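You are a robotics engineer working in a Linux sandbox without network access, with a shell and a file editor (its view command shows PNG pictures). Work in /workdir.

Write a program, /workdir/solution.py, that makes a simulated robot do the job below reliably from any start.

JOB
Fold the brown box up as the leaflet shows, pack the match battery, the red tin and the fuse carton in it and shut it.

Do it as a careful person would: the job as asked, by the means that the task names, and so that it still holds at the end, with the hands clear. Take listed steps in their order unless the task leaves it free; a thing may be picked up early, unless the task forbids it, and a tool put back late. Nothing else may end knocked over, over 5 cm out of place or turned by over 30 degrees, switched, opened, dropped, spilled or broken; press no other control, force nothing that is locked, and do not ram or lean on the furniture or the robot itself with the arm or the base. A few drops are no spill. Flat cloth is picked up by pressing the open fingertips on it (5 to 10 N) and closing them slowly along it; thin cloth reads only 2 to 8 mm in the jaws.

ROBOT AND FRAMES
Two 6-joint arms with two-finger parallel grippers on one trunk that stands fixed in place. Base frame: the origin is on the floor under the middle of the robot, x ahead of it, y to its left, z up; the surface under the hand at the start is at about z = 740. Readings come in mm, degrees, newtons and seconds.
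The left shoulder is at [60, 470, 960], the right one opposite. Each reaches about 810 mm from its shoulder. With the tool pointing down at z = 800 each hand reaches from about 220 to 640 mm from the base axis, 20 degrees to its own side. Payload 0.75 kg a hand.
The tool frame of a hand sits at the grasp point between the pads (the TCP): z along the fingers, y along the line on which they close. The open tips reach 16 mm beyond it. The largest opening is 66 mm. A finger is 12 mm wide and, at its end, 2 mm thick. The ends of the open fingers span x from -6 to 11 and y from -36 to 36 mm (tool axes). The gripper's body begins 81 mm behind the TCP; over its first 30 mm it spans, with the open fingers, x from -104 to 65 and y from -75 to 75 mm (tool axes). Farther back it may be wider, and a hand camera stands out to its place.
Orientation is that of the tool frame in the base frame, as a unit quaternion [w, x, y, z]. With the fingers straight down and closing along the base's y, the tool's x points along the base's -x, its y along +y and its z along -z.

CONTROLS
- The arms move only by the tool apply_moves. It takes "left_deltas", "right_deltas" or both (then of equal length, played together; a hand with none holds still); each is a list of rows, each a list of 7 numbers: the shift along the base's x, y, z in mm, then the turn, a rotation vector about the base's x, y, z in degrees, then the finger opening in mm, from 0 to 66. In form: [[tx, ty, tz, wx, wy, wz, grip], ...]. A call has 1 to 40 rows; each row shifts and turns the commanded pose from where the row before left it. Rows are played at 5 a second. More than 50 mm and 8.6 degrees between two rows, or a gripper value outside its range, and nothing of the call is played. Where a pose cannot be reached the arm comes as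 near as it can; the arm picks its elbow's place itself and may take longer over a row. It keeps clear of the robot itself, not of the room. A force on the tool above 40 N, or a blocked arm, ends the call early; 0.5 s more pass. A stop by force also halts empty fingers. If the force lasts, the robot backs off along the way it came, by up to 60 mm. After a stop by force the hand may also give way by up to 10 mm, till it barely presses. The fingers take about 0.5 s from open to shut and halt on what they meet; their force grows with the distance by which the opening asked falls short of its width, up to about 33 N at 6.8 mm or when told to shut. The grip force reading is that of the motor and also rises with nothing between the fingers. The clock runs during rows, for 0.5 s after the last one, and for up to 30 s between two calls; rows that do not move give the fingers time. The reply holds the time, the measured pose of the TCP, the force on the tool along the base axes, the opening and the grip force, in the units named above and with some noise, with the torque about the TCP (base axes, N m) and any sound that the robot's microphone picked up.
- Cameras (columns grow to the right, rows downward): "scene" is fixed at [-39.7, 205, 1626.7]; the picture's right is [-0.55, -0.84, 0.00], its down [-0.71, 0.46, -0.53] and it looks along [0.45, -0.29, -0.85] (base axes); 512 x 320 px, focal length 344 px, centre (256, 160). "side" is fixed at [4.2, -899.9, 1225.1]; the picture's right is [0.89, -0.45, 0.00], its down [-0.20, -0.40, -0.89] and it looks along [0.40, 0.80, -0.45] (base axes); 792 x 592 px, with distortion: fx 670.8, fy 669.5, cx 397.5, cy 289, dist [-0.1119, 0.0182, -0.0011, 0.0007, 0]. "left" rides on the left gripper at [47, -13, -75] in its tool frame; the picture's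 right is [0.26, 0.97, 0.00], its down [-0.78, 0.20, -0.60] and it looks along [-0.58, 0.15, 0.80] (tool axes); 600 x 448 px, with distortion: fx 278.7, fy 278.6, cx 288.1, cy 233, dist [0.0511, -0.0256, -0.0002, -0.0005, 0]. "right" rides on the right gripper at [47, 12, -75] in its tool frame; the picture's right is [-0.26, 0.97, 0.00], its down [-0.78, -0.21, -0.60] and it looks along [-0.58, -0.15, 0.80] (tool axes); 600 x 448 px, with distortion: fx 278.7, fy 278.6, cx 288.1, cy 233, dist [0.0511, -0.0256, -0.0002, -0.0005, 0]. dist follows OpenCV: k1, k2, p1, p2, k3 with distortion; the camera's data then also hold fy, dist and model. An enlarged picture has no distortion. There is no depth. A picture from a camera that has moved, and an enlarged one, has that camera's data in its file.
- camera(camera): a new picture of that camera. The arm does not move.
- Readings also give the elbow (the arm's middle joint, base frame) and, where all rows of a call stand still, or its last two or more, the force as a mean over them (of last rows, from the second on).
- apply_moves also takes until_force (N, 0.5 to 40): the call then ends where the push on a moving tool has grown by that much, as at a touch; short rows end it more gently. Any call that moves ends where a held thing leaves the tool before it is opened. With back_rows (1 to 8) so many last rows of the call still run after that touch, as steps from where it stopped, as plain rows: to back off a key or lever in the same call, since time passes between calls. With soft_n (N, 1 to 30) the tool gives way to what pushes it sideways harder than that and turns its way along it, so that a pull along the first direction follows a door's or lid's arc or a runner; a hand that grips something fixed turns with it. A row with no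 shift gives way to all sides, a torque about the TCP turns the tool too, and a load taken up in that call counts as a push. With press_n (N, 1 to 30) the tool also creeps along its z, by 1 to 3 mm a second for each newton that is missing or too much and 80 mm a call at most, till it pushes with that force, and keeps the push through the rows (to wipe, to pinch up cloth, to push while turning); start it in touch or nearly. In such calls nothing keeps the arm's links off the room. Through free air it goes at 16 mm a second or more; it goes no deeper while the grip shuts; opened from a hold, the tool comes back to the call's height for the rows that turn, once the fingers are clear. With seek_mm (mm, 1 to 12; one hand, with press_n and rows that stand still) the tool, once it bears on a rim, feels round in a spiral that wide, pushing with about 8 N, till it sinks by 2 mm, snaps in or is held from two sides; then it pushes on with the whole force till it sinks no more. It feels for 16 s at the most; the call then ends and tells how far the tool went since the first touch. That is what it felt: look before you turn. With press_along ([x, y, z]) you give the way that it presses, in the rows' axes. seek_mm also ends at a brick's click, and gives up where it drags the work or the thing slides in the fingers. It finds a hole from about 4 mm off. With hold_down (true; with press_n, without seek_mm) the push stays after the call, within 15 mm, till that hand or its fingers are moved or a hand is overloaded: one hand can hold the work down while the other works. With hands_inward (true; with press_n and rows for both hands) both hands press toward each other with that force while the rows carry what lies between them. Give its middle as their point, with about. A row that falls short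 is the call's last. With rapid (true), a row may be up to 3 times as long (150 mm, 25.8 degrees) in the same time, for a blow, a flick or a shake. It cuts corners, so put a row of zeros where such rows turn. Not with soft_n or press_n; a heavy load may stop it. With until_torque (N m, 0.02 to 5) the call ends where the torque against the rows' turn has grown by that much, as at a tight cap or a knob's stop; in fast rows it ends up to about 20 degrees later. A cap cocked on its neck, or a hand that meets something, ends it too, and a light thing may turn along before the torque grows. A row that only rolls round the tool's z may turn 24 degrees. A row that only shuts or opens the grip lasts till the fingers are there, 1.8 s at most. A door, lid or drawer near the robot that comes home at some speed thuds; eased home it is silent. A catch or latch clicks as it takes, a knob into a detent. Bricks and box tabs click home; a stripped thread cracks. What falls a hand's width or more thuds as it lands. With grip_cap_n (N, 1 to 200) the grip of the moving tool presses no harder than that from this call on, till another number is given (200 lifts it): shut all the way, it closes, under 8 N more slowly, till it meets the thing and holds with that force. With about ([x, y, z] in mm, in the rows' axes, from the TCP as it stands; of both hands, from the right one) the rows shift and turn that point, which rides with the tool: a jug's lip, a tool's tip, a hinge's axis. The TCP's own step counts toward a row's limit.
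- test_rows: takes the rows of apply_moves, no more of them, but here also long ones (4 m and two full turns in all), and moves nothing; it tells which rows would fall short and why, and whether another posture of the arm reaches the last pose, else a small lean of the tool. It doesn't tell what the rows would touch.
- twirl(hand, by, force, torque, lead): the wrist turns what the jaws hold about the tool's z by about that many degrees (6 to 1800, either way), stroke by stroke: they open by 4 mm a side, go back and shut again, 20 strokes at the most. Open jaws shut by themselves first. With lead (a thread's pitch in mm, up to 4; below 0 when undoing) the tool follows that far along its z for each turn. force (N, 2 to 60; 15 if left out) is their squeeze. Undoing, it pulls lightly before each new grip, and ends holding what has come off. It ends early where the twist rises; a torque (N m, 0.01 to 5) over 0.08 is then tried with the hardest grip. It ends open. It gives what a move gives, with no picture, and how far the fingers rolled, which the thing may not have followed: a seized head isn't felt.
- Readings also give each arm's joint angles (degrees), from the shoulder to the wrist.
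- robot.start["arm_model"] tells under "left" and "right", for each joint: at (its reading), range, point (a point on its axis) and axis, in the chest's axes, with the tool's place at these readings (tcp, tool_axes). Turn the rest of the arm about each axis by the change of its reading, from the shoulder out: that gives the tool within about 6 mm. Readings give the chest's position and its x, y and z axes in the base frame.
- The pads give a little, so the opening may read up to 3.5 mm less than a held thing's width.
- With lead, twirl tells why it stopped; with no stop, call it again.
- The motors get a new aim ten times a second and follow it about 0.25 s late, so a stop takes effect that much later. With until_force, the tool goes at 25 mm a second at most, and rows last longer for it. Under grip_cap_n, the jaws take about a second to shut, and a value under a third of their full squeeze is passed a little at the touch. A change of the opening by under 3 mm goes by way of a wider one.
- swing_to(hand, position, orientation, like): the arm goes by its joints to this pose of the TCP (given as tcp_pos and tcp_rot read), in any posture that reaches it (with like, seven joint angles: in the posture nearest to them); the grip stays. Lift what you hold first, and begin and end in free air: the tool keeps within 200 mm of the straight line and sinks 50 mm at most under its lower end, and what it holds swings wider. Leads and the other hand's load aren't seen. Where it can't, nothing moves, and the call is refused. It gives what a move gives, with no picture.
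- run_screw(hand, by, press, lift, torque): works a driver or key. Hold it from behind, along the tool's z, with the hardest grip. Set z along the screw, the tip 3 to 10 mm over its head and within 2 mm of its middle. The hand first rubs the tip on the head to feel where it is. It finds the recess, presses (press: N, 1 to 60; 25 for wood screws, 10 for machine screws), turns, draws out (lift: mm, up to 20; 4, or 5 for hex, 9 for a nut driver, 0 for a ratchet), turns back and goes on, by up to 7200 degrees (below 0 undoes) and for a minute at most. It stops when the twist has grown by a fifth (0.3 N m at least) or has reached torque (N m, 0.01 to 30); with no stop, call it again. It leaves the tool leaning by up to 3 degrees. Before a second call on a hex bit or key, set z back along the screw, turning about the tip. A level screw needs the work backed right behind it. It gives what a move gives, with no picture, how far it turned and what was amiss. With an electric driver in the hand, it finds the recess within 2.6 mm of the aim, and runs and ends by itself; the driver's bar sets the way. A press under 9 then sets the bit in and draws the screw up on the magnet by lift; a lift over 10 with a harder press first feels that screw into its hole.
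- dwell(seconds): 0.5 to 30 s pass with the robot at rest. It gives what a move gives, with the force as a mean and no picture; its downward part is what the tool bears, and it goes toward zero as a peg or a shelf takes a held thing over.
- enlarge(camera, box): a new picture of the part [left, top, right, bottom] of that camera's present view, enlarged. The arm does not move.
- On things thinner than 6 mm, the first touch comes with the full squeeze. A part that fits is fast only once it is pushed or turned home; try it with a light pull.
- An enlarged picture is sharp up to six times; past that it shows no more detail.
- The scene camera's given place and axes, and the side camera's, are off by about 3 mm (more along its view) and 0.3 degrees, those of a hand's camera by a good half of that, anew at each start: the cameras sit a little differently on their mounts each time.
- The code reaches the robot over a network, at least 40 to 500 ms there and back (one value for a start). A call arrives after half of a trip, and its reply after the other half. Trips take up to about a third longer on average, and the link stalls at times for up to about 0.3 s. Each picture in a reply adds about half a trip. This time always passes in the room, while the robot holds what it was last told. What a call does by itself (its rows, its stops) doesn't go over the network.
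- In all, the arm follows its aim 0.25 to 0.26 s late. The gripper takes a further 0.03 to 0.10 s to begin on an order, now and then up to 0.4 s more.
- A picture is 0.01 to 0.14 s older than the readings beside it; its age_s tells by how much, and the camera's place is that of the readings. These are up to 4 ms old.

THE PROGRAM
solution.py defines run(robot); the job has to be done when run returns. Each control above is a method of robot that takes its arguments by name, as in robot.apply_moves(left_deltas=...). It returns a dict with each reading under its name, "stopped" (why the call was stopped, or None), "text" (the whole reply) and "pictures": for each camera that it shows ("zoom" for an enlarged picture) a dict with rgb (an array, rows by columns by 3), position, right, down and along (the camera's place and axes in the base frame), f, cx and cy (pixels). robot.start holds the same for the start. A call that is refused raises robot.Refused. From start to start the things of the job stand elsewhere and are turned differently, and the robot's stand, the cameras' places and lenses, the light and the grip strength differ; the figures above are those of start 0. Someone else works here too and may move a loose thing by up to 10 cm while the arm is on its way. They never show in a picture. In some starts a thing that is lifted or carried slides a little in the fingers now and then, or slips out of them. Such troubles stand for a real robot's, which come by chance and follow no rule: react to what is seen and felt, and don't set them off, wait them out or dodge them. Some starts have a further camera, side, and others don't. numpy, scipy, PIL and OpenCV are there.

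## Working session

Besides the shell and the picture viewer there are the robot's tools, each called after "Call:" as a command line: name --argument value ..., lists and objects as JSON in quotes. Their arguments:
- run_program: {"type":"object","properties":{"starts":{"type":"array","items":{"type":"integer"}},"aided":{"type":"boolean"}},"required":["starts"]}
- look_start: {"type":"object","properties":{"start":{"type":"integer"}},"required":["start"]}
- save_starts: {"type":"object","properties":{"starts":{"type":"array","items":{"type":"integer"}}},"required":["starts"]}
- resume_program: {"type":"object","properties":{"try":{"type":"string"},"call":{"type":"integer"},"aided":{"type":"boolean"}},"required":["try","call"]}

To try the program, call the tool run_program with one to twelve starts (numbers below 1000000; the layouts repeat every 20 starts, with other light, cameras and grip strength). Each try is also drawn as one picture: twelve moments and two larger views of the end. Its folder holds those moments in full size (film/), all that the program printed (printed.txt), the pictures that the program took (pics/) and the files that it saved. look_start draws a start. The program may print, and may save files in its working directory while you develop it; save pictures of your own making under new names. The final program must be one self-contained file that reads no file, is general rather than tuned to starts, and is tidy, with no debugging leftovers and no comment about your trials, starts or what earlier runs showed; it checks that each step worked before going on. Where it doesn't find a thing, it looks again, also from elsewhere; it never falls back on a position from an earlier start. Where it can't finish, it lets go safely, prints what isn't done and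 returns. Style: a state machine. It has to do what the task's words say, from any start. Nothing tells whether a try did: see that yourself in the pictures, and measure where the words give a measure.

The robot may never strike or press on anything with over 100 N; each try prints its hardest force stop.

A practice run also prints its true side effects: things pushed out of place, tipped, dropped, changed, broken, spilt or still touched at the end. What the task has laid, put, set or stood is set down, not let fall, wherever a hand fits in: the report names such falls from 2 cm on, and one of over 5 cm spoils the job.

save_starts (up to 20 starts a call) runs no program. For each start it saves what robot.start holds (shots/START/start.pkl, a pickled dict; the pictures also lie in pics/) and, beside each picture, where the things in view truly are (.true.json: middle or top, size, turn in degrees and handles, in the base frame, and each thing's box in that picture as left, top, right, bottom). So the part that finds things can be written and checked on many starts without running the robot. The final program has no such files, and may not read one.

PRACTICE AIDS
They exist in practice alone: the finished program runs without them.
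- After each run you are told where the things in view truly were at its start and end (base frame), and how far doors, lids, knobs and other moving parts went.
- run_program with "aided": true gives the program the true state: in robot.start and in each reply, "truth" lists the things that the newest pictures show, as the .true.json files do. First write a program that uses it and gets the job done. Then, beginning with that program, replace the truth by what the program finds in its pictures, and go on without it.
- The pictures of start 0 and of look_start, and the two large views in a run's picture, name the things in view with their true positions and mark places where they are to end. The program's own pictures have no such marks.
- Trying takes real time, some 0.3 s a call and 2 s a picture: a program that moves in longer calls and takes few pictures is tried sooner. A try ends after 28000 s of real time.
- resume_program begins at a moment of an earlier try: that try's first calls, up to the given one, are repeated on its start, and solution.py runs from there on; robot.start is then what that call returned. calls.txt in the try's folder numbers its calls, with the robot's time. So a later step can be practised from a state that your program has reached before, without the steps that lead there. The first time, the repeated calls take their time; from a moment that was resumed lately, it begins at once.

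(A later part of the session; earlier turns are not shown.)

View /workdir/my/a.png

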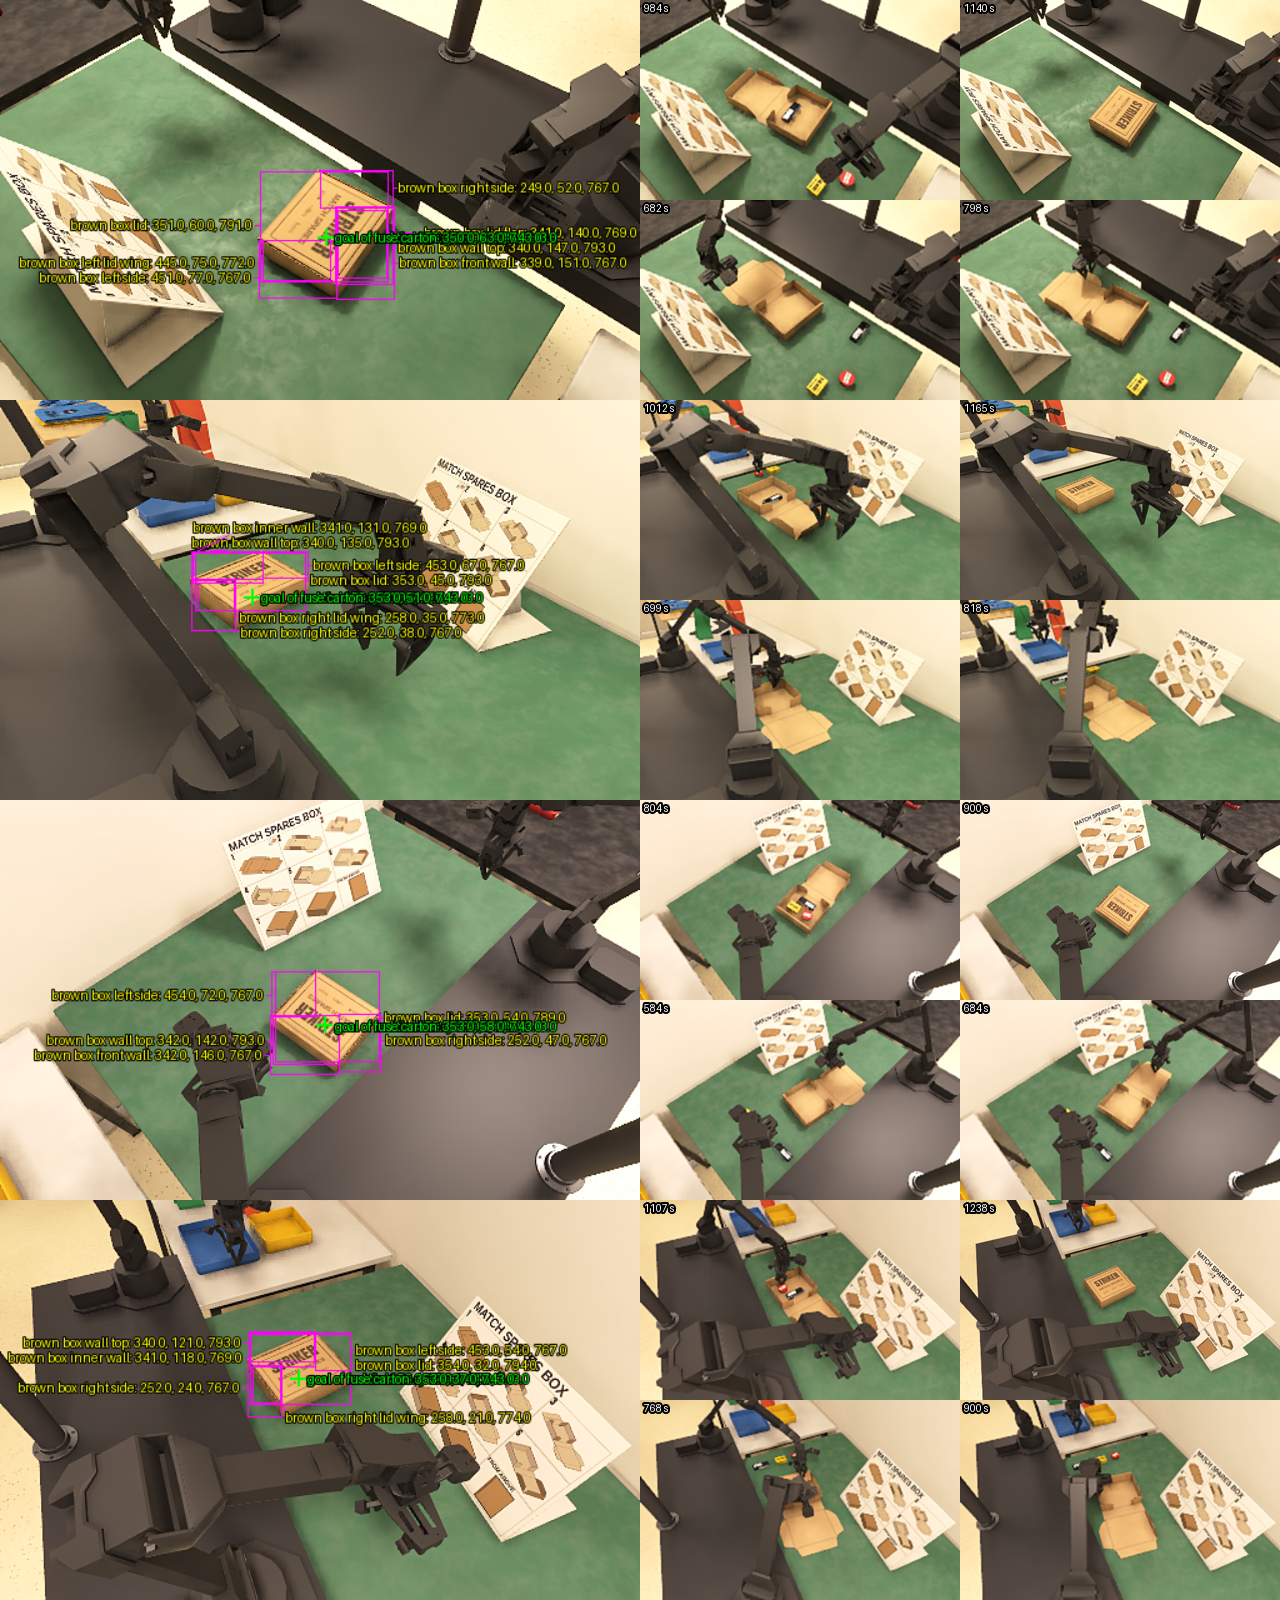

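```bash
cd /workdir && cat src/e_fold.py
```

```text
# ---------------------------------------------------------------- folding

FRONT = ("front", "top", "inner")
LYING = 30.0      # below this angle only friction can lift a panel's edge


class Crease:
    """One hand at a panel whose parent lies flat on the table.

    The inner fingertip stands in the crease and holds the parent down, while the hand rolls
    about it and the outer finger takes the panel's edge along. The card springs back after
    each roll, but less far, so that the next bite is deeper.
    """

    # To press a panel over: its angle, the opening and the hand's roll.
    WAY_DOWN = [(137, 28, 40), (144, 22, 38), (151, 22, 29), (158, 22, 21), (165, 22, 13), (172, 22, 5),
                (175, 22, 2)]

    def __init__(self, hand, box, name, along=0.0):
        panel = PANELS[name]
        self.hand, self.length = hand, panel.length
        self.out = box.way(*panel.outward)
        self.axis = np.cross(Z, self.out)
        self.line = box.at(*panel.pivot, CARD) + along * self.axis
        self.straight = hand.easiest(self.line + self.out * self.length / 2, upright(self.axis))
        self.side = np.sign(self.straight[:, 1] @ self.out)
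        self.table = box.centre[2]

    def turn(self, roll):
        return turn_by(-roll * self.axis) @ self.straight

    def inner(self, gap):
        return TIP - self.side * (gap / 2 + 2) * Y

    def outer(self, gap):
        return TIP + self.side * gap / 2 * Y

    @property
    def anchor(self):
        return self.hand.at(self.inner(self.hand.gap))

    def roll(self, angle, press, drag=0, twist=0, grip=None, swing=2, **options):
        goal = Goal(self.anchor, self.turn(angle), grip, -press * Z - drag * self.out,
                    -twist * self.axis, self.inner(self.hand.gap))
        done = self.hand.bear(goal, swing=swing, **options)
        self.note("roll")  #D
        return done

    def spread(self, gap, press, **options):
        """Open or close the fingers while the inner tip stays where it stands."""
        count = int(np.ceil(abs(gap - self.hand.gap) / 9))
        gaps = np.linspace(self.hand.gap, gap, count + 1)[1:]
        done = self.hand.bear(*[Goal(self.anchor, None, g, -press * Z, tool=self.inner(g))
                                for g in gaps], **options)
        self.note("spread")  #D
        return done

    def land(self, rest, confirm):
        """Stand the inner tip on the parent, with the outer one over the table beyond the edge."""
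        hand, reach = self.hand, self.length * cos(rest)
        gap = min(OPEN, reach + 22)
        flat, inner, outer = -atan2(CARD, gap), self.inner(gap), self.outer(gap)
        spot = self.line - (gap + 4 - reach) / 2 * self.out
        turn = self.turn(flat - 2.5 if rest < LYING else flat + 2.5)
        hand.travel(spot + 60 * Z, turn, gap, inner)
        confirm()
        hand.settle(spot + 9 * Z, turn, inner)
        if rest < LYING:
            hand.push(Goal(spot + 2 * Z, tool=inner), Goal(force=-14 * Z, tool=outer, rows=2))
            self.table = hand.at(outer)[2]
            self.note("table")  #D
        hand.push(Goal(spot, self.turn(flat + 2.5), tool=inner, rows=2),
                  Goal(force=-14 * Z, tool=inner, rows=2))
        hand.bear(Goal(self.anchor, self.turn(flat + 2.5), force=-14 * Z, tool=inner, rows=2))
        self.note("landed")  #D

    def holds_edge(self, gap):
        return self.hand.gap > gap - 9 and self.hand.squeeze > 5

    def break_in(self, top=50):
        """The first roll, from the flat, where friction alone holds the edge."""
        hand, gap, wide = self.hand, self.length - 2.5, self.hand.gap
        drop = self.anchor[2] - self.table - .3
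        flat = -atan2(CARD - .3, gap) - atan2(drop - CARD + .3, wide)
        lowered = 2.5 - atan2(CARD, wide)
        for _ in range(3):
            above = hand.at(self.outer(wide))[2] - self.table
            if above > .8:
                lowered -= atan2(above, wide)
                hand.push(Goal(None, self.turn(lowered), None, -14 * Z, tool=self.inner(wide)))
                self.note("lowered")  #D
        lowered -= atan2(CARD, gap) - atan2(CARD, wide)
        hand.push(Goal(None, self.turn(lowered), gap, -14 * Z, bearing=self.inner(gap), rows=2))
        self.note("bite")  #D
        if hand.gap > self.length + .5:
            eased = Goal(force=-6 * Z, bearing=self.inner(gap))
            hand.push(eased, eased)
            self.note("eased")  #D
        self.roll(flat, 26, drag=3)
        self.roll(flat + 2, 26, drag=4, twist=.1, grip=gap - 12, grip_cap_n=15)
        self.roll(flat + 9.5, 26, drag=7, twist=.3, swing=1.5)
        if self.holds_edge(gap):
            self.roll(22, 26, drag=7, twist=.4, swing=1.6, grip_cap_n=22)
        if self.holds_edge(gap):
            self.roll(top, 22, drag=5, twist=.3, swing=3)
        return self.holds_edge(gap)

    def let_back(self):
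        """Let the panel spring back, and stand astride it again."""
        self.spread(self.length + 7, 14, grip_cap_n=FULL_GRIP)
        self.roll(-1, 14, swing=5)

    def stand_up(self, bitten):
        """From astride a panel that stands off the table to a deep pinch on it."""
        hand, steep = self.hand, self.length * cos(44) - 4
        if bitten:
            self.let_back()
        for _ in range(3):
            self.spread(steep, 18, grip_cap_n=20)
            if hand.gap < steep + 2.5:
                self.spread(0, 10, grip_cap_n=26)
                hand.push(Goal(force=-10 * Z, rows=2))
                self.note("pinch")  #D
                if hand.gap < 12:
                    return hand.pinches
            self.roll(49, 18, drag=3, twist=.3, grip=hand.gap - 8, swing=3.5, grip_cap_n=18)
            self.let_back()
        return False

    def overbend(self, roll, seconds):
        """With a deep pinch, bend the panel past the upright and bring it back."""
        hand, height = self.hand, 6
        foot = hand.at()
        hand.push(Goal(foot, grip=12), grip_cap_n=FULL_GRIP)
        hand.push(Goal(foot + height * Z, self.turn(0)), Goal(grip=0, rows=2), friction=True)
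        self.note("deep")  #D
        foot = hand.at() - height * Z

        def bent(angle, **load):
            return Goal(foot + height * (cos(angle) * Z - sin(angle) * self.out), self.turn(angle),
                        **load)

        hand.push(*[bent(roll * part, force=-3 * Z, torque=-.3 * self.axis)
                    for part in (.25, .5, .75, 1)], swing=4, friction=True)
        hand.stay(seconds)
        self.note("over")  #D
        hand.push(*[bent(roll * part) for part in (.66, .33, 0)], friction=True)
        self.note("back")  #D

    def squash(self, angle):
        """From astride the upright panel, stand the inner tip well inside and press the panel over."""
        hand, inset, wide = self.hand, self.length + 2, self.inner(OPEN)
        foot = vec(*hand.at()[:2], self.line[2])
        spot = foot - inset * self.out
        hand.bear(Goal(foot + 7 * Z, self.turn(0), rows=2), Goal(grip=OPEN, rows=3),
                  grip_cap_n=FULL_GRIP)
        hand.move(Goal(spot + 6 * Z, self.turn(2), tool=wide, rows=2))
        hand.push(Goal(spot, tool=wide), Goal(force=-18 * Z, tool=wide, rows=2))
        self.note("wide")  #D
        anchor = self.anchor
        hinge = anchor + (inset - 2) * self.out - CARD / 2 * Z

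        def on_panel(a, radius=None):
            radius = radius or inset * sin(min(a - 85, 44))
            return (hinge + radius * (cos(a) * self.out + sin(a) * Z)
                    + CARD / 2 * (sin(a) * self.out - cos(a) * Z))

        def anchored(a):
            span = on_panel(a) - anchor
            gap = norm(span) - 2
            return Goal(anchor, self.turn(max(2, atan2(span[2], span @ self.out))), gap, -18 * Z,
                        tool=self.inner(gap))

        hand.bear(Goal(anchor, None, 58, -18 * Z, tool=self.inner(58)),
                  *[anchored(a) for a in (95, 110, 120, 130)], swing=4, persist=True)
        self.note("130")  #D
        hinge = hinge + hand.at(self.outer(hand.gap)) - on_panel(130)
        hand.push(*[Goal(on_panel(a), self.turn(roll), gap, -18 * Z, tool=self.outer(gap), rows=2)
                    for a, gap, roll in self.WAY_DOWN if a <= angle], swing=4, persist=True)
        self.note("squashed")  #D
        hand.bear(*[Goal(on_panel(a, 32), self.turn(roll), 16, tool=self.outer(16), rows=2)
                    for a, roll in ((135, 36), (115, 20), (95, 3))], persist=True)
        self.note("back")  #D

    def pinch(self, rest, height, confirm=lambda: None):
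        """Take hold of a panel that stands, which also sets it upright."""
        hand, lean = self.hand, self.length * cos(rest) / 2 * self.out
        hand.travel(self.line + lean + 70 * Z, self.turn(0), 50)
        confirm()
        hand.settle(self.line + lean + 58 * Z, self.turn(0), within=4)
        hand.move(Goal(self.line + lean + height * Z), Goal(self.line + height * Z, grip=20),
                  Goal(grip=0, rows=2), step=20)
        self.note("pinched")  #D
        return hand.pinches

    def hauled(self, box, there, height, lean):
        """The goal for a pinch on this wall that draws the box to another place."""
        point = self.line + height * (cos(lean) * Z - sin(lean) * self.out)
        return Goal(there.at(*box.local(point)), about_z(there.yaw - box.yaw) @ self.turn(lean))

    def leave(self):
        self.hand.let_go(max(44, self.hand.gap), 2)
        self.hand.rise(self.line[2] + 75)
        self.note("left")  #D


def twist_ear(hand, box, name, most=164):
    """Pinch an ear from above and swing it in, well past the square. Tells the angle that it keeps."""
    across, along = np.sign(PANELS[name].pivot)
    radius, height, rest = 48, 30, box.angle[name]
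    hinge = box.at(102.5 * across, 83 * along, height)

    def swung(angle, flip, lift=0, **more):
        way = box.way(-across * sin(angle), along * cos(angle))
        return Goal(hinge + radius * way + lift * Z, upright(flip * way), **more)

    def winding(flip):
        goals = [swung(angle, flip) for angle in np.linspace(-6, most, 10)]
        return abs(np.unwrap([hand.solve(goal.point, goal.turn)[5] for goal in goals], period=360)).max()

    flip = min((1, -1), key=winding)
    first = swung(rest - 6, flip)
    hand.travel(first.point + 32 * Z, first.turn, 44)
    hand.settle(first.point + 28 * Z, first.turn, within=3)
    hand.move(first, swung(rest - 2, flip, grip=20), Goal(grip=0, rows=2), step=14)
    note("held", hand)  #D
    angle = rest
    for stop in (80, 125, most):
        if hand.pinches and stop > angle:
            rest = max(rest, .7 * (angle - 24))
            hand.move(*[swung(a, flip, 2) for a in np.linspace(angle, stop, 6)[1:]], swing=7.5)
            angle = stop
            note("twisted", hand)  #D
    if hand.pinches:
        rest = 88
        hand.move(*[swung(a, flip, 1) for a in (135, 120, 105, 92)], swing=7.5)
    hand.move(Goal(grip=22, rows=2))
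    hand.rise(hinge[2] + 45)
    note("let go", hand)  #D
    return rest


def press_on(hand, spot, turn, gap, force, confirm=lambda: None):
    """Stand both fingertips on a spot and press."""
    hand.travel(spot + 30 * Z - 35 * turn[:, 2], turn, gap)
    confirm()
    hand.settle(spot + 12 * Z, turn, within=3)
    hand.push(Goal(spot + Z), Goal(force=-force * Z, rows=2))
    note("pressed", hand)  #D


def pin(hand, spot, toward, lean, gap):
    press_on(hand, spot, leaning(upright(toward), toward, lean), gap, 20)


def drag(hand, shift, force):
    """Draw the thing that the fingertips press on along the table."""
    first, turn = hand.at(), hand.actual(hand.aim)[1]
    stages = int(np.ceil(norm(shift) / 70))
    for part in [*(np.arange(stages) + 1) / stages, 1]:
        here = hand.at()
        way = (first + shift * part - here) * [1, 1, 0]
        if norm(way) > 5:
            push = force * (.4 * unit(way) - Z)
            hand.bear(Goal(here, force=push, rows=2), Goal(here + way, turn, force=push),
                      step=10, friction=True)
            note("dragged", hand)  #D
    hand.bear(Goal(hand.at(), force=-.6 * force * Z, rows=2))
    hand.let_go()
    hand.rise(first[2] + 65)


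class Roll:
    """The left hand rolls the front wall over the ears, and the right one presses its tabs home."""

    ALONG = 52
    # The angles of the front, top and inner wall, the outer finger's height, the push down and inward.
    WAY_OVER = [((70, 7, 72), 38, 0, 3), ((81, 5, 68), 38, 0, 3), ((88, 5, 68), 38, 0, 2.5),
                ((89, 8, 84), 33, 5, 1), ((90, 10, 98), 25, 8, 1), ((90, 11, 110), 16, 12, 1),
                ((90, 13, 118), 14, 12, 1), ((90, 22, 122), 14, 11, 1), ((90, 34, 124), 14, 9, 1),
                ((90, 47, 123), 14, 7, 1), ((90, 58, 122), 14, 6, 0)]

    def __init__(self, link, box):
        self.link, self.left, self.right, self.box = link, link.left, link.right, box
        self.out = box.way(0, 1)
        self.straight = self.left.easiest(box.at(0, 86, 20), upright(box.way(1, 0)))
        self.side = np.sign(self.straight[:, 1] @ self.out)

    def on(self, angles, name, v):
        return self.box.bent(**dict(zip(FRONT, angles))).on(name, self.ALONG, v, 0)

    def bearing(self, angles):
        """Where the finger nearer the box's middle bears on the inner wall.

        While it alone lifts the front wall, it grips only if it bears near the crease.
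        """
        return self.on(angles, "inner", np.interp(angles[0], (60, 70, 90), (170, 180, 185)))

    def pushing(self, angles, lean, gap, force=(0, 0, 0), rows=1):
        return Goal(self.bearing(angles), leaning(self.straight, -self.out, lean), gap,
                    force, tool=TIP - self.side * gap / 2 * Y, rows=rows)

    def astride(self, angles, height, down, inward):
        span = self.on(angles, "front", 86.5 + height) - self.bearing(angles)
        gap = norm(span) + np.interp(sum(angles), (180, 200, 215, 240), (0, 2, 2, -2))
        return self.pushing(angles, atan2(-span[2], span @ self.out), gap, -down * Z - inward * self.out, 3)

    def push_up(self):
        """Get under the inner wall from behind, and push the front wall up by it."""
        hand, rest = self.left, vec(*[self.box.angle[name] for name in FRONT])

        def lean(angles):
            return np.clip(176 - sum(angles), 12, 42)

        first, slope = self.pushing(rest, lean(rest), 0), max(90, rest.sum())
        behind = first.point + 18 * (sin(slope) * self.out - cos(slope) * Z)
        if not hand.travel(behind - 30 * first.turn[:, 2], first.turn, 0, first.tool):
            raise Trouble("the way to the inner wall is blocked")
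        hand.settle(behind, first.turn, first.tool, within=2.5)
        note("behind", hand, first.tool)  #D
        hand.move(first, step=5)
        way = [(front, 9, max(rest[1:].sum(), np.interp(front, (0, 13, 32), (58, 77, 90))) - 9)
               for front in np.linspace(rest[0] + 2, max(59, rest[0] + 6), 12)]
        gaps = np.interp(range(12), (3, 11), (0, OPEN))
        for part in np.split(np.arange(12), 3):
            hand.move(*[self.pushing(way[i], lean(way[i]), gaps[i]) for i in part], step=5, swing=3)
            note("up", hand, self.pushing(way[0], 0, hand.gap).tool); say("     plan", np.round(way[part[-1]]), self.box.local(self.bearing(way[part[-1]])))  #D
        hand.move(self.pushing(way[-1], 42, OPEN), swing=4)
        note("behind the front", hand, self.pushing(way[0], 0, hand.gap).tool)  #D

    def roll_over(self):
        """Tells whether the fingers close on the doubled wall."""
        for goal in self.WAY_OVER:
            self.left.push(self.astride(*goal), persist=True)
            note("roll", self.left, self.pushing(goal[0], 0, self.left.gap).tool); say("     plan", goal, self.box.local(self.astride(*goal).point))  #D
        self.left.push(Goal(grip=0, rows=3))
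        note("rolled", self.left)  #D
        return 4 < self.left.gap < 14

    def lock(self):
        """Tells whether the tabs clicked home."""
        left, right, clicks = self.left, self.right, self.link.clicks
        spot, turn = self.box.at(-86, 82, 57), leaning(upright(self.out), self.out, 20)
        right.move(Goal(self.box.at(-92, -35, 85), turn, 10), Goal(spot + 20 * Z))
        right.settle(spot + 8 * Z, turn)
        left.push(Goal(grip=0, rows=5), grip_cap_n=9)
        right.push(Goal(spot))
        for force in (36, 42, 50, 58):
            right.bear(Goal(vec(*spot[:2], right.at()[2]), turn, force=-25 * Z, rows=2))
            right.push(Goal(force=-force * Z), Goal(force=-force * Z, rows=2))
            note(f"press {force}", right)  #D
            if self.link.clicks == clicks and force < 50:
                left.bear(Goal(left.at() - 3 * Z, force=-16 * Z, rows=3))
                note("draw", left)  #D
            if self.link.clicks > clicks:
                break
        right.let_go(rise=10)
        right.rise(TABLE + 110)
        return self.link.clicks > clicks
```

```bash
cd /workdir && cat src/b_blank.py && cat src/c_arm.py
```

```text
# ---------------------------------------------------------------- the blank
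# Box frame: u across the box, v toward its front wall, w up from the table.

CARD = 3.0


def mirrored(outline):
    return [(-u, v) for u, v in outline[::-1]]


def symmetric(half):
    return half + mirrored(half)


@dataclass
class Panel:
    parent: str
    pivot: tuple      # a point of its crease on the flat blank
    outward: tuple    # the way that it extends from the crease
    outline: list

    @property
    def length(self):
        """From the pivot straight out to the edge."""
        points = np.array(self.outline) - self.pivot
        out, aside = points @ self.outward, points @ (-self.outward[1], self.outward[0])
        return max(np.interp(0, *zip(*sorted([(aside[i - 1], out[i - 1]), (aside[i], out[i])])))
                   for i in range(len(out)) if aside[i - 1] * aside[i] < 0)


SIDE = [(101.5, -83), (152, -83), (152, 83), (101.5, 83)]
FRONT_EAR = [(104.5, 83), (150, 83), (150, 124), (140.3, 143.5), (104.5, 143.5)]
BACK_EAR = [(104.5, -83), (104.5, -141), (140.3, -141), (150, -121.5), (150, -83)]
WING = [(97, -295), (139.3, -277.5), (139.3, -190.5), (131, -174), (124, -162), (114, -151),
        (104, -144.5), (97, -143.5)]
PANELS = {
    "base": Panel(None, (0, 0), (0, 1), symmetric([(101.5, -86.5), (101.5, 86.5)])),
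    "far side": Panel("base", (101.5, 0), (1, 0), SIDE),
    "near side": Panel("base", (-101.5, 0), (-1, 0), mirrored(SIDE)),
    "far front ear": Panel("far side", (127, 83), (0, 1), FRONT_EAR),
    "near front ear": Panel("near side", (-127, 83), (0, 1), mirrored(FRONT_EAR)),
    "far back ear": Panel("far side", (127, -83), (0, -1), BACK_EAR),
    "near back ear": Panel("near side", (-127, -83), (0, -1), mirrored(BACK_EAR)),
    "front": Panel("base", (0, 86.5), (0, 1), symmetric([(102.5, 86.5), (102.5, 137.5)])),
    "top": Panel("front", (0, 137.5), (0, 1), symmetric([(98.5, 137.5), (98.5, 144.4)])),
    "inner": Panel("top", (0, 144.4), (0, 1), symmetric(
        [(98.5, 144.4), (95.7, 194), (73.5, 194), (71.5, 197.3), (41, 197.3), (39, 194)])),
    "back": Panel("base", (0, -86.5), (0, -1), symmetric([(101.5, -137.6), (101.5, -86.5)])),
    "lid": Panel("back", (0, -137.6), (0, -1), symmetric([(97, -301), (97, -137.6)])),
    "far wing": Panel("lid", (97, -232), (1, 0), WING),
    "near wing": Panel("lid", (-97, -232), (-1, 0), mirrored(WING)),
    "flap": Panel("lid", (0, -301), (0, -1), symmetric([(80, -344), (91.5, -301)])),
}


@dataclass
class Box:
    centre: np.ndarray    # the middle of the base's underside
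    yaw: float
    angle: dict = field(default_factory=lambda: dict.fromkeys(PANELS, 0.0))

    def way(self, u, v, w=0):
        return about_z(self.yaw) @ vec(u, v, w)

    def at(self, u, v, w=0):
        return self.centre + self.way(u, v, w)

    def local(self, point):
        return (point - self.centre) @ about_z(self.yaw)

    def moved(self, centre, yaw):
        return Box(vec(*centre[:2], self.centre[2]), yaw, dict(self.angle))

    def frames(self):
        """For each panel the turn and shift that take the flat blank's points to their places."""
        frames = {"base": (about_z(self.yaw), self.centre)}
        for name, panel in PANELS.items():
            if panel.parent:
                turn, shift = frames[panel.parent]
                pivot = vec(*panel.pivot, CARD / 2)
                fold = turn_by(self.angle[name] * vec(panel.outward[1], -panel.outward[0], 0))
                frames[name] = turn @ fold, shift + turn @ (pivot - fold @ pivot)
        return frames

    def on(self, name, u, v, w=CARD / 2):
        turn, shift = self.frames()[name]
        return shift + turn @ vec(u, v, w)

    def corners(self):
        """The corners of every panel."""
        return [shift + np.array([(u, v, CARD / 2) for u, v in PANELS[name].outline]) @ turn.T
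                for name, (turn, shift) in self.frames().items()]

    @property
    def raised(self):
        """The lid's angle with the table: 180 when it is shut."""
        return self.angle["back"] + self.angle["lid"]

    def bent(self, **angles):
        return Box(self.centre, self.yaw, {**self.angle, **angles})

    @staticmethod
    def shades(view):
        """How much each pixel speaks for lying on the box, and for lying beside it."""
        return view.card - view.mat, view.mat - view.card


# ---------------------------------------------------------------- the things to pack

@dataclass
class Item:
    name: str
    size: tuple                 # length, width and height
    colour: str
    berth: tuple                # its place in the box
    centre: np.ndarray = None   # the middle of its underside
    yaw: float = 0.0            # the way that its length lies
    dropped: bool = False       # it slipped from the fingers and has not been set down since

    @property
    def round(self):
        return self.size[0] == self.size[1]

    def moved(self, centre, yaw):
        return replace(self, centre=vec(*centre[:2], self.centre[2]), yaw=yaw)

    @property
    def footprint(self):
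        ring = ([level(angle) for angle in range(0, 360, 20)] if self.round
                else [X + Y, Y - X, -X - Y, X - Y])
        return self.centre + (np.array(ring) * self.size / 2) @ about_z(self.yaw).T

    def corners(self):
        """The corners of every face."""
        low = self.footprint
        high = low + self.size[2] * Z
        return [high] + [np.array([low[i - 1], low[i], high[i], high[i - 1]]) for i in range(len(low))]

    def shades(self, view):
        """How much each pixel speaks for lying on the item, and for lying beside it."""
        own, ground = getattr(view, self.colour), view.mat + view.card
        if self.colour == "black":
            ground, labelled = ground * (1 - own), np.maximum(own, .2 * view.plain)
        else:
            labelled = 1.45 * own + .2 * view.plain * (1 - view.black)
        others = (view.red + view.yellow) * (1 - own)
        return labelled + .65 * view.pale * ground - ground - others, ground - own

# ---------------------------------------------------------------- arms

JOINTS = [0, 1, 3, 4, 5, 6]                               # the readings that belong to real joints
JOINT_RANGE = vec([-175, 175], [-104, 69], [22, 178], [-175, 175], [-105, 124], [-172, 172])
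JOINT_SLACK = vec(.15, .65, .42, .2, .3, .22)             # how far friction lets a joint trail
JOINT_STIFFNESS = vec(90, 330, 300, 35, 150, 10)          # N m per radian
UPPER_ARM, FOREARM, WRIST = vec(59.55, 0, 300), 300.0, 200.0
TIP = vec(2.5, 0, 16)                                     # between the fingertips, in tool axes
OPEN = 66.0
FULL_GRIP = 200

# A hand's errors: of its joint readings, of its shoulder's place, of its camera's place and aim,
# and the pixels by which its pictures make the card look wider.
OFFSETS, STAND, MOUNT, AIM, BLOOM = slice(0, 6), slice(6, 9), slice(9, 12), slice(12, 15), 15
ERROR_SPREAD = vec(1.2, .7, .7, 3, 3, 3, 6, 6, 2, 1.2, 1.2, 2, .25, .25, .1, 1)


@dataclass
class Goal:
    """The tool's point `tool` at `point`; what is left out stays as it is.

    The tool then pushes with `force` at its point `bearing` and twists with `torque` (N m).
    """
    point: np.ndarray = None
    turn: np.ndarray = None
    grip: float = None
    force: np.ndarray = (0, 0, 0)
    torque: np.ndarray = (0, 0, 0)
    tool: np.ndarray = tuple(TIP)
    bearing: np.ndarray = None
    rows: int = 1


class Arm:
    """Kinematics and elasticity of one arm."""

    def __init__(self, name, model, chest):
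        self.name = name
        self.sign = 1 if name == "right" else -1
        self.shoulder = chest + vec(*model["point"][0][:2], 0)

    def chain(self, q):
        """The tool's place and turn, and a point and the axis of each joint."""
        s = self.sign
        waist = about_z(s * q[0])
        elbow = self.shoulder + waist @ about_y(q[1]) @ UPPER_ARM
        forearm = waist @ about_y(q[1] + q[2])
        wrist = elbow + FOREARM * forearm[:, 2]
        rolled = forearm @ about_z(s * q[3])
        turn = rolled @ about_y(q[4]) @ about_z(s * q[5])
        points = np.array([self.shoulder, self.shoulder, elbow, wrist, wrist, wrist])
        axes = np.array([s * Z, waist[:, 1], waist[:, 1], s * forearm[:, 2], rolled[:, 1],
                         s * turn[:, 2]])
        return wrist + WRIST * turn[:, 2], turn, points, axes

    def forward(self, q):
        return self.chain(q)[:2]

    def inverse(self, place, turn):
        """The joint angles for a pose of the TCP, or None where it is too far."""
        d = place - WRIST * turn[:, 2] - self.shoulder
        upper, crook = norm(UPPER_ARM), atan2(UPPER_ARM[0], UPPER_ARM[2])
        c = (d @ d - upper ** 2 - FOREARM ** 2) / (2 * upper * FOREARM)
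        if abs(c) > 1:
            return None
        bend, waist = np.degrees(np.arccos(c)), atan2(d[1], d[0])
        lift = (atan2(norm(d[:2]), d[2]) - crook
                - atan2(FOREARM * sin(bend), upper + FOREARM * cos(bend)))
        m = (about_z(waist) @ about_y(lift + bend + crook)).T @ turn
        return vec(self.sign * waist, lift, bend + crook, self.sign * atan2(m[1, 2], m[0, 2]),
                   atan2(norm(m[:2, 2]), m[2, 2]), self.sign * atan2(m[2, 1], -m[2, 0]))

    def give(self, q, point, force, torque):
        """By how much the joints' aims must lead to push and twist like this at a point."""
        _, _, points, axes = self.chain(q)
        moments = np.cross((point - points) / 1000, force) + torque
        return np.degrees((axes * moments).sum(1) / JOINT_STIFFNESS)


class Hand(Arm):
    """Moves one arm, allowing for its joints' offsets, softness and friction."""

    def __init__(self, link, name):
        start = link.robot.start
        super().__init__(name, start["arm_model"][name], vec(*start["chest position"]).round(-1))
        self.link = link
        self.errors = np.zeros(len(ERROR_SPREAD))
        self.grip = min(OPEN, self.gap)
        self.run = np.zeros(6)            # each joint's last travel in one direction
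        self.aim = self.strain = self.lead = self.command = None
        self.reckon(self.load())

    def reading(self, what):
        return self.link.reply[f"{self.name}_{what}"]

    @property
    def gap(self):
        return self.reading("finger_gap")

    @property
    def squeeze(self):
        return self.reading("gripper_force")

    @property
    def pinches(self):
        """Whether there is card between the shut fingers."""
        return .8 < self.gap < 12

    @property
    def force(self):
        return vec(*self.reading("force"))

    @property
    def read_pose(self):
        w, x, y, z = self.reading("tcp_rot")
        return vec(*self.reading("tcp_pos")), Rotation.from_quat([x, y, z, w]).as_matrix()

    @property
    def joints(self):
        read = vec(*self.reading("joint angles"))[JOINTS]
        finer = self.inverse(*self.read_pose)
        return finer if finer is not None and abs(finer - read).max() < 1.5 else read

    def actual(self, joints, errors=None):
        """Where the tool truly is at these joint readings."""
        errors = self.errors if errors is None else errors
        place, turn = self.forward(joints + errors[OFFSETS])
        return place + errors[STAND], turn

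    def solve(self, point, turn, tool=TIP):
        """The joint readings at which the tool's point truly lies there, or None."""
        q = self.inverse(point - turn @ tool - self.errors[STAND], turn)
        return None if q is None else q - self.errors[OFFSETS]

    @property
    def pose(self):
        return self.actual(self.joints)

    def at(self, tool=TIP):
        place, turn = self.pose
        return place + turn @ tool

    def load(self):
        """How far the joints' aims lead them, going by the force reading."""
        q = self.joints
        return self.give(q, self.forward(q)[0], -self.force, -vec(*self.reading("torque")))

    def reckon(self, lead, strain=0):
        """Take the arm to be where it reads, its aim leading by friction and strain."""
        self.aim, self.lead, self.strain = self.joints, lead + np.zeros(6), strain + np.zeros(6)
        self.command = self.aim + self.lead + self.strain

    @staticmethod
    def leeway(q):
        """How far the joints are from the ends of their ranges, and the elbow from straight."""
        return -np.inf if q is None else min(*(q - JOINT_RANGE[:, 0]), *(JOINT_RANGE[:, 1] - q))

    def reaches(self, point, turn, margin=3, tool=TIP):
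        return self.leeway(self.solve(point, turn, tool)) > margin

    def leaned_to_reach(self, points, turn, tool=TIP):
        """The turn, tipped away from the shoulder by as much as it takes to reach all points."""
        away = (np.mean(points, 0) - self.shoulder) * [1, 1, 0]
        for angle in range(0, 55, 3):
            tipped = self.easiest(points[0], leaning(turn, away, angle))
            if all(self.reaches(point, tipped, 6, tool) for point in points):
                return tipped
        raise Trouble(f"the {self.name} hand cannot reach {np.round(points[0])}")

    def steps(self, goal, step, swing):
        """Joint readings on the way to a goal: a straight way, where the joints' ranges allow it."""
        q0 = self.aim
        place, turn0 = self.actual(q0)
        point0 = place + turn0 @ goal.tool
        point1 = point0 if goal.point is None else goal.point
        turn1 = turn0 if goal.turn is None else goal.turn
        q1 = self.solve(point1, turn1, goal.tool)
        if q1 is None:
            raise Trouble(f"the {self.name} hand cannot reach {np.round(point1)}")
        change = turn_vector(turn1 @ turn0.T)
        wide = min(abs(q1[5] - q0[5]), abs(q1[5] - q0[5] + q1[3] - q0[3])) > 100
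        angle = max(norm(change), abs(q1[5] - q0[5]) if wide else 0)
        count = int(max(goal.rows, np.ceil(norm(point1 - point0) / step), np.ceil(angle / swing)))
        parts = np.arange(1, count + 1) / count
        by_joints = q0 + (q1 - q0) * parts[:, None]
        straight = [self.solve(point0 + (point1 - point0) * part,
                               self.actual(q)[1] if wide else turn_by(change * part) @ turn0, goal.tool)
                    for part, q in zip(parts, by_joints)]
        margin = min(2, self.leeway(q0), self.leeway(q1)) - 1
        return zip(parts, straight if all(self.leeway(q) > margin for q in straight) else by_joints)

    def rows(self, goals, step, swing, friction, pace):
        """The rows for some goals, and for each row the goal that it serves."""
        rows, owners = [], []
        place, turn = self.forward(self.command)
        self.run = np.zeros(6)
        for number, goal in enumerate(goals):
            self.grip = self.grip if goal.grip is None else float(np.clip(goal.grip, 0, OPEN))
            bearing = goal.tool if goal.bearing is None else goal.bearing
            strain0, lead0 = self.strain, self.lead
            for part, aim in self.steps(goal, step, swing):
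                q = aim + self.errors[OFFSETS]
                tcp, axes = self.forward(q)
                wanted = self.give(q, tcp + axes @ bearing, vec(*goal.force), vec(*goal.torque))
                strain = strain0 + (wanted - strain0) * part
                change = aim + strain - self.aim - self.strain
                self.run = np.where(self.run * change < 0, change, self.run + change)
                if friction:
                    self.lead = np.clip(self.lead + 8 * change,
                                        np.minimum(-JOINT_SLACK, .7 * self.lead),
                                        np.maximum(JOINT_SLACK, .7 * self.lead))
                else:
                    self.lead = lead0 * (1 - part)
                self.aim, self.strain, self.command = aim, strain, aim + strain + self.lead
                next_place, next_turn = self.forward(self.command)
                shift, change = next_place - place, turn_vector(next_turn @ turn.T)
                count = int(max(1, np.ceil(norm(shift) / 49 / pace), np.ceil(norm(change) / 8.5 / pace)))
                rows += [[*(shift / count).tolist(), *(change / count).tolist(), self.grip]] * count
                owners += [number] * count
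                place, turn = next_place, next_turn
        return rows, owners

    def push(self, *goals, step=30, swing=6, friction=False, persist=False, **options):
        """Go on from the last goal, in touch with something. Tells whether all rows ran.

        With `persist`, a panel that slides out of the fingers does not end the move.
        """
        for _ in range(16):
            rows, owners = self.rows(goals, step, swing, friction, 2 if options.get("rapid") else 1)
            played = self.link.play(self, rows, **options)
            if played == len(rows):
                return True
            self.reckon(self.load())
            if not (persist and self.link.lost_hold):
                break
            goals = goals[owners[played]:]
        return False

    def bear(self, *goals, **options):
        """Like push, but from where the tool is and with the force that it feels now."""
        self.reckon(0, self.load())
        return self.push(*goals, **options)

    def move(self, *goals, **options):
        """Move through free air."""
        done = self.push(*goals, friction=True, **options)
        if done:
            trailing = np.clip(self.command - self.joints, -JOINT_SLACK, JOINT_SLACK)
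            self.reckon(np.where(abs(self.run) > 3 * JOINT_SLACK, JOINT_SLACK * np.sign(self.run),
                                 trailing))
        return done

    def settle(self, point, turn, tool=TIP, within=1.5):
        """Move through free air, and correct until the tool is there."""
        for _ in range(4):
            self.move(Goal(point, turn, tool=tool))
            if norm(self.at(tool) - point) < within:
                break

    def easiest(self, point, turn):
        """Of a turn and the same one with the fingers swapped, that with the wrist less wound up."""
        def winding(choice):
            q = self.solve(point, choice)
            return np.inf if q is None else abs(q[5])
        return min(turn, turn @ about_z(180), key=winding)

    def over(self, height):
        """The goal of rising to a height, and of drawing in as far as it takes to reach that."""
        place, turn = self.actual(self.aim)
        point, home = vec(*(place + turn @ TIP)[:2], height), unit((self.shoulder - place) * [1, 1, 0])
        back = next((back for back in range(0, 100, 5) if self.reaches(point + back * home, turn, 0)), 0)
        return Goal(point + back * home)

    def rise(self, height):
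        if self.at()[2] < height:
            self.reckon(self.load())
            self.move(self.over(height))

    def travel(self, point, turn, grip=None, tool=TIP):
        """Go up, across and down to a point. Tells whether the way was free."""
        clear = self.link.clear_height
        goals = [self.over(clear)] if self.at()[2] < clear - 15 else []
        goals += [Goal(vec(*point[:2], max(clear, point[2])), turn, grip, tool=tool), Goal(point, tool=tool)]
        return self.move(*goals, step=45, swing=11, rapid=True, grip_cap_n=FULL_GRIP)

    def let_go(self, grip=None, rise=3):
        """Stop pressing, and open the fingers."""
        self.bear(Goal(self.at() + rise * Z, rows=2), Goal(grip=grip, rows=2), grip_cap_n=FULL_GRIP)

    def stay(self, seconds):
        self.link.reply = self.link.robot.dwell(seconds=seconds)


class Link:
    """The robot and its newest readings."""

    def __init__(self, robot):
        self.robot = robot
        self.reply = robot.start
        self.clear_height = TABLE + 85        # fingertips pass over the box at this height
        self.clicks = 0
        self.left, self.right = Hand(self, "left"), Hand(self, "right")

    @property
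    def lost_hold(self):
        return "left the tool" in self.reply["text"]

    def play(self, hand, rows, **options):
        """Tells how many rows were done."""
        for first in range(0, len(rows), 40):
            self.reply = self.robot.apply_moves(
                **{f"{hand.name}_deltas": rows[first:first + 40]}, **options)
            self.clicks += "".join(re.findall(r"heard:.*", self.reply["text"])).count("click")
            if self.reply["stopped"] or "out of reach" in self.reply["text"]:
                row = re.search(r"row (\d+)", self.reply["text"])
                return min(len(rows), first + int(row[1])) - 1 if row else first
        return len(rows)
```

```bash
cd /workdir && awk '$2>555 && $2<820' runs/092_start44/calls.txt | awk '{printf "%s %s %s%s | ", $1,$2,substr($4,1,3), (NF>4? " " $5" "$6" "$7" "$8" "$9" "$10:"")} END{print ""}' | fold -w 200; ls runs/092_start44/pics | grep png | tr '\n' ' ' | fold -w 200; ls runs/092_start44/film; cat src/z_dev.py; cat mk.sh s.sh d.sh
```

```text
316 556.7 app | 317 556.9 cam | 318 560.6 app | 319 560.9 cam | 320 561.9 app | 321 564.3 app | 322 568.4 app | 323 569.3 app | 324 571.1 app | 325 572.2 app | 326 575.5 app | 327 578.1 app | 328 578.
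3 cam | 329 580.0 app | 330 580.2 cam | 331 582.5 app | 332 585.3 app | 333 585.5 cam | 334 587.2 app | 335 587.4 cam | 336 588.4 cam | 337 591.5 app | 338 592.7 app | 339 594.1 app | 340 596.4 app | 
341 597.4 app | 342 598.9 app | 343 601.6 app | 344 603.5 app | 345 605.9 app | 346 607.4 app | 347 608.9 app | 348 610.2 app | 349 611.5 app | 350 613.4 app | 351 614.7 app | 352 616.6 app | 353 617.
6 app | 354 619.5 app | 355 621.4 app | 356 622.7 app | 357 624.0 app | 358 625.5 app | 359 627.0 app | 360 628.3 app | 361 630.6 app | 362 632.2 app | 363 633.6 app | 364 635.9 app | 365 638.9 app | 
366 639.1 cam | 367 640.8 app | 368 641.0 cam | 369 644.3 app | 370 644.5 cam | 371 645.6 app | 372 648.0 app | 373 649.0 app | 374 649.9 app | 375 650.8 app | 376 652.6 app | 377 653.7 app | 378 657.
2 app | 379 659.8 app | 380 660.0 cam | 381 661.7 app | 382 661.9 cam | 383 664.2 app | 384 667.1 app | 385 667.3 cam | 386 669.0 app | 387 669.2 cam | 388 670.3 cam | 389 673.4 app | 390 674.7 app | 
391 676.0 app | 392 678.4 app | 393 679.3 app | 394 680.2 app | 395 681.2 app | 396 682.1 app | 397 683.6 app | 398 685.2 app | 399 686.7 app | 400 688.5 app | 401 690.4 app | 402 691.7 app | 403 693.
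2 app | 404 694.5 app | 405 696.4 app | 406 698.2 app | 407 699.7 app | 408 701.0 app | 409 702.9 app | 410 704.4 app | 411 706.2 app | 412 707.6 app | 413 708.9 app | 414 710.4 app | 415 711.8 app | 
416 713.3 app | 417 714.8 app | 418 716.2 app | 419 718.5 app | 420 721.6 app | 421 721.9 cam | 422 723.6 app | 423 723.8 cam | 424 727.8 app | 425 730.3 app | 426 730.5 cam | 427 732.2 app | 428 732.
5 cam | 429 734.8 app | 430 737.5 app | 431 737.7 cam | 432 739.5 app | 433 739.7 cam | 434 740.7 cam | 435 744.0 app | 436 745.1 app | 437 746.0 app | 438 747.4 app | 439 749.7 app | 440 750.7 app | 
441 752.3 app | 442 754.0 app | 443 755.5 app | 444 757.1 app | 445 758.6 app | 446 759.9 app | 447 761.3 app | 448 762.8 app | 449 764.1 app | 450 766.0 app | 451 767.9 app | 452 769.3 app | 453 771.
1 app | 454 773.0 app | 455 774.5 app | 456 775.4 app | 457 776.3 app | 458 778.2 app | 459 780.0 app | 460 781.4 app | 461 782.9 app | 462 784.2 app | 463 786.6 app | 464 787.5 app | 465 788.4 app | 
466 789.4 app | 467 790.3 app | 468 792.0 app | 469 793.0 app | 470 794.3 app | 471 795.6 app | 472 797.0 app | 473 798.1 app | 474 799.5 app | 475 800.8 app | 476 802.3 app | 477 803.5 app | 478 805.
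0 app | 479 806.7 app | 480 808.3 app | 481 810.8 app | 482 814.1 app | 483 814.3 cam | 484 816.2 app | 485 816.5 cam | 486 819.5 app | 487 819.7 cam | 
000_left.png 000_right.png 000_scene.png 000_side.png 001_scene.png 002_side.png 003_left.png 004_right.png 008_left.png 011_left.png 013_left.png 015_left.png 018_left.png 020_left.png 023_left.png 0
27_right.png 029_right.png 032_right.png 034_right.png 037_right.png 040_right.png 042_right.png 045_right.png 058_right.png 060_right.png 064_left.png 066_left.png 067_scene.png 068_side.png 070_left
.png 073_left.png 075_left.png 077_left.png 080_left.png 094_left.png 097_left.png 112_left.png 114_left.png 124_left.png 127_left.png 142_right.png 144_right.png 146_right.png 190_right.png 192_right
.png 195_right.png 206_right.png 208_right.png 210_right.png 252_right.png 254_right.png 256_right.png 265_right.png 267_right.png 270_left.png 272_left.png 273_left.png 322_right.png 324_right.png 32
7_right.png 358_right.png 361_right.png 363_right.png 372_left.png 374_left.png 377_right.png 380_right.png 381_right.png 412_right.png 414_right.png 416_right.png 427_left.png 429_left.png 432_right.
png 434_right.png 435_right.png 469_right.png 471_right.png 475_left.png 477_left.png 480_right.png 482_right.png 483_right.png 534_right.png 536_right.png 538_right.png 576_right.png 578_right.png 58
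0_right.png 590_right.png 592_right.png 594_right.png 633_right.png 635_right.png 637_right.png 674_right.png 676_right.png 679_left.png 681_left.png 683_left.png 685_left.png 697_left.png 699_left.pn
g 711_left.png 713_left.png 727_right.png 729_right.png 732_left.png 734_left.png 736_left.png 737_left.png 784_left.png 786_left.png 00_0s.png
01_40s.png
02_90s.png
03_130s.png
04_206s.png
05_284s.png
06_444s.png
07_620s.png
08_768s.png
09_900s.png
10_1107s.png
11_1238s.png

import pickle, os, json, sys
np.set_printoptions(precision=1, suppress=True, linewidth=220)
TRUE={'left side':'far side','right side':'near side','left front ear':'far front ear','right front ear':'near front ear','left back ear':'far back ear','right back ear':'near back ear','front wall':'front','wall top':'top','inner wall':'inner','back wall':'back','lid':'lid','left lid wing':'far wing','right lid wing':'near wing','lid flap':'flap'}
OUT=open('dbg.txt','w'); TRACE=open('trace.pkl','wb'); DEV={'n':0,'ang':{},'job':None,'k':0,'last':{}}
def say(*a): print(*a,file=OUT,flush=True)
class Spy:
    def __init__(s,robot): s.r=robot; s.start=robot.start; s.Refused=robot.Refused; s.take(robot.start)
    def take(s,r):
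        if 'clock' in r: DEV['clock']=r['clock']
        for t in r.get('truth',[]):
            if t['name'][10:] in TRUE: DEV['ang'][TRUE[t['name'][10:]]]=t['now']
            else: DEV[t['name']]=t
    def __getattr__(s,k):
        def f(**kw):
            r=getattr(s.r,k)(**kw); DEV['n']+=1; s.take(r)
            j=DEV['job']; TRACE.write(pickle.dumps((DEV['n'],k,kw,{a:b for a,b in r.items() if a not in('pictures','truth','text')},j and [(h.command,h.aim,h.lead,h.strain) for h in (j.left,j.right)]))); TRACE.flush()
            extra=[l for l in r['text'].split('\n') if not l.startswith(('left_','right_','chest','clock','left joints','right joints','stops so far','force stops'))]
            if extra and k=='apply_moves': say('   >>',DEV['n'],' | '.join(extra)[:240])
            return r
        return f
def short(n): return ''.join(w[0] for w in n.split()) if ' ' in n else n
def state(every=False):
    if 'brown box' not in DEV: return ''
    t=DEV['brown box']; a=DEV['ang']; ch={k:v for k,v in a.items() if abs(v-(0 if every else DEV['last'].get(k,0)))>1.5}; DEV['last'].update(ch)
    return ' '.join(f'{short(k)}:{v:.0f}' for k,v in ch.items())+f" | {t['centre'][0]:.0f} {t['centre'][1]:.0f} {t['yaw']%360-180:.0f}"+(f" tilt {t['tilt']}" if t['tilt'] else '')
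def note(tag,hand,tool=TIP):
    b=DEV['job'].box; say(DEV['n'],DEV.get('clock'),hand.name[0].upper(),tag,b.local(hand.at(tool)),'F',(hand.force@about_z(b.yaw)).round(),'g',hand.gap,hand.squeeze,state(),*(['load',hand.load()] if LOAD else []))
def crease_note(s,tag):
    h=s.hand; g=h.gap; M=np.array([s.out,s.axis,Z]); z=h.pose[1][:,2]; H=s.line
    say(DEV['n'],DEV.get('clock'),' ',tag,'in',(M@(h.at(s.inner(g))-H))[::2],'out',(M@(h.at(s.outer(g))-H))[::2],'phi %.0f'%atan2(z@s.out,-z[2]),'F',(M@h.force).round(),'g',g,h.squeeze,state())
Crease.note=crease_note
def slim(v): return dict(rgb=cv2.imencode('.png',v.rgb)[1],hand=v.hand and v.hand.name,**{k:getattr(v,k,None) for k in('focal','middle','distortion','place','axes','joints')})
def keep(job,views,box,guess=None):
    DEV['k']+=1; g=guess or job.box
    pickle.dump(dict(views=[slim(v) for v in views],box=box and vars(box),guess=vars(g),loose=job.loose,errors=[h.errors for h in job.sight.hands],doubt=job.sight.doubt,truth=(DEV.get('brown box'),dict(DEV['ang']))),open(f"look{DEV['k']:02d}.pkl",'wb'))
    say(DEV['n'],DEV.get('clock'),f"LOOK {DEV['k']}",'FAILED' if not box else ' '.join(f'{short(k)}:{v:.0f}' for k,v in box.angle.items() if v)+f' | {box.centre[0]:.1f} {box.centre[1]:.1f} {box.yaw:.1f}','  TRUE',state(True))
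    if guess: say('  L',job.left.errors,'\n  R',job.right.errors)
def item_note(job,it,score,view):
    t=DEV.get(it.name); DEV['k']+=1; pickle.dump(dict(views=[slim(view)],item=vars(it),errors=[h.errors for h in job.sight.hands]),open(f"item{DEV['k']:02d}.pkl",'wb'))
    say(DEV['n'],'SPOT',DEV['k'],it.name,'%.2f'%score,it.centre,'%.0f'%wrap(it.yaw,180),*(['TRUE',t['centre'],wrap(t['yaw']+90*('batt' in it.name),180),t.get('tilt')] if t else []))
def checkpoint(job,state):
    say('=====',DEV['n'],DEV.get('clock'),state.name)
    pickle.dump(dict(state=state.name,box=vars(job.box),seen=[h.name for h in job.seen_by],loose=job.loose,items=[vars(i) for i in job.items],errors=[h.errors for h in job.sight.hands],doubt=job.sight.doubt,clear=job.link.clear_height,mount=[(job.sight.mount[h].place,job.sight.mount[h].axes) for h in job.sight.hands],cams=list(job.link.robot.start['pictures'])),open(f"cp{DEV['n']+BASE:04d}.pkl",'wb'))
    DEV.setdefault('tries',Counter())[state.name]+=1
    return state.name==STOP or (CAP and DEV['tries'][state.name]>{'MAKE_ROOM':10,'PACK':9}.get(state.name,CAP))
BASE=0; LOAD=False; CAP=4; STOP=None; RESUME=None
def run(robot):
    global BASE
    spy=Spy(robot); state=State.FIND
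    if RESUME:
        BASE=RESUME[1]; C=pickle.load(open(f'/workdir/runs/{RESUME[0]}/cp{BASE:04d}.pkl','rb')); S=pickle.load(open(f"/workdir/runs/{RESUME[0]}/start.pkl",'rb'))
        r=spy.dwell(seconds=.5) if 'left_tcp_pos' not in robot.start else robot.start
        spy.start={**S,**{k:v for k,v in r.items() if k!='pictures'}}
    pickle.dump({k:v for k,v in spy.start.items()},open('start.pkl','wb'))
    job=DEV['job']=Job(spy)
    if RESUME:
        state=State[C['state']]; job.box=Box(**C['box']); job.seen_by=[getattr(job,n) for n in C['seen']]; job.loose=C['loose']
        for i,d in zip(job.items,C['items']): i.centre,i.yaw=d['centre'],d['yaw']
        job.left.errors,job.right.errors=C['errors']; job.sight.doubt=C['doubt']; job.link.clear_height=C['clear']
        for h,m in zip(job.sight.hands,C['mount']): job.sight.mount[h].place,job.sight.mount[h].axes=m
    job.run(state)
# usage: sh mk.sh [STOP] [run call]
cd /workdir/src; cat a_*.py b_*.py c_*.py d_*.py e_*.py f_*.py g_*.py z_dev.py > ../solution.py; cd ..
[ -n "$1" ] && echo "STOP='$1'" >> solution.py
[ -n "$2" ] && echo "RESUME=('$2',$3)" >> solution.py
python3 -m py_compile solution.py; python3 -m pyflakes solution.py 2>/dev/null | head
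# usage: sh s.sh [run]  : overview of a run
for d in $(ls -d runs/${1:-$(ls runs | tail -1 | cut -c1-3)}*); do echo "#### $d"; grep "=====\|TROUBLE\|>>\|FAILED\|SPOT\|scan" $d/dbg.txt | grep -v "held thing" | cut -c1-${W:-150}; grep LOOK $d/dbg.txt | tail -1 | cut -c1-260; cat $d/printed.txt | tail -8; done
# usage: sh d.sh [pattern of run dir] 
for d in $(ls -d runs/${1:-$(ls runs | tail -1 | cut -c1-3)}*); do echo "#### $d"; grep -v "agree\|^  [LR] \[" $d/dbg.txt | sed -n "/===.*${2:-}/,\$p" | cut -c1-${W:-170}; done
```

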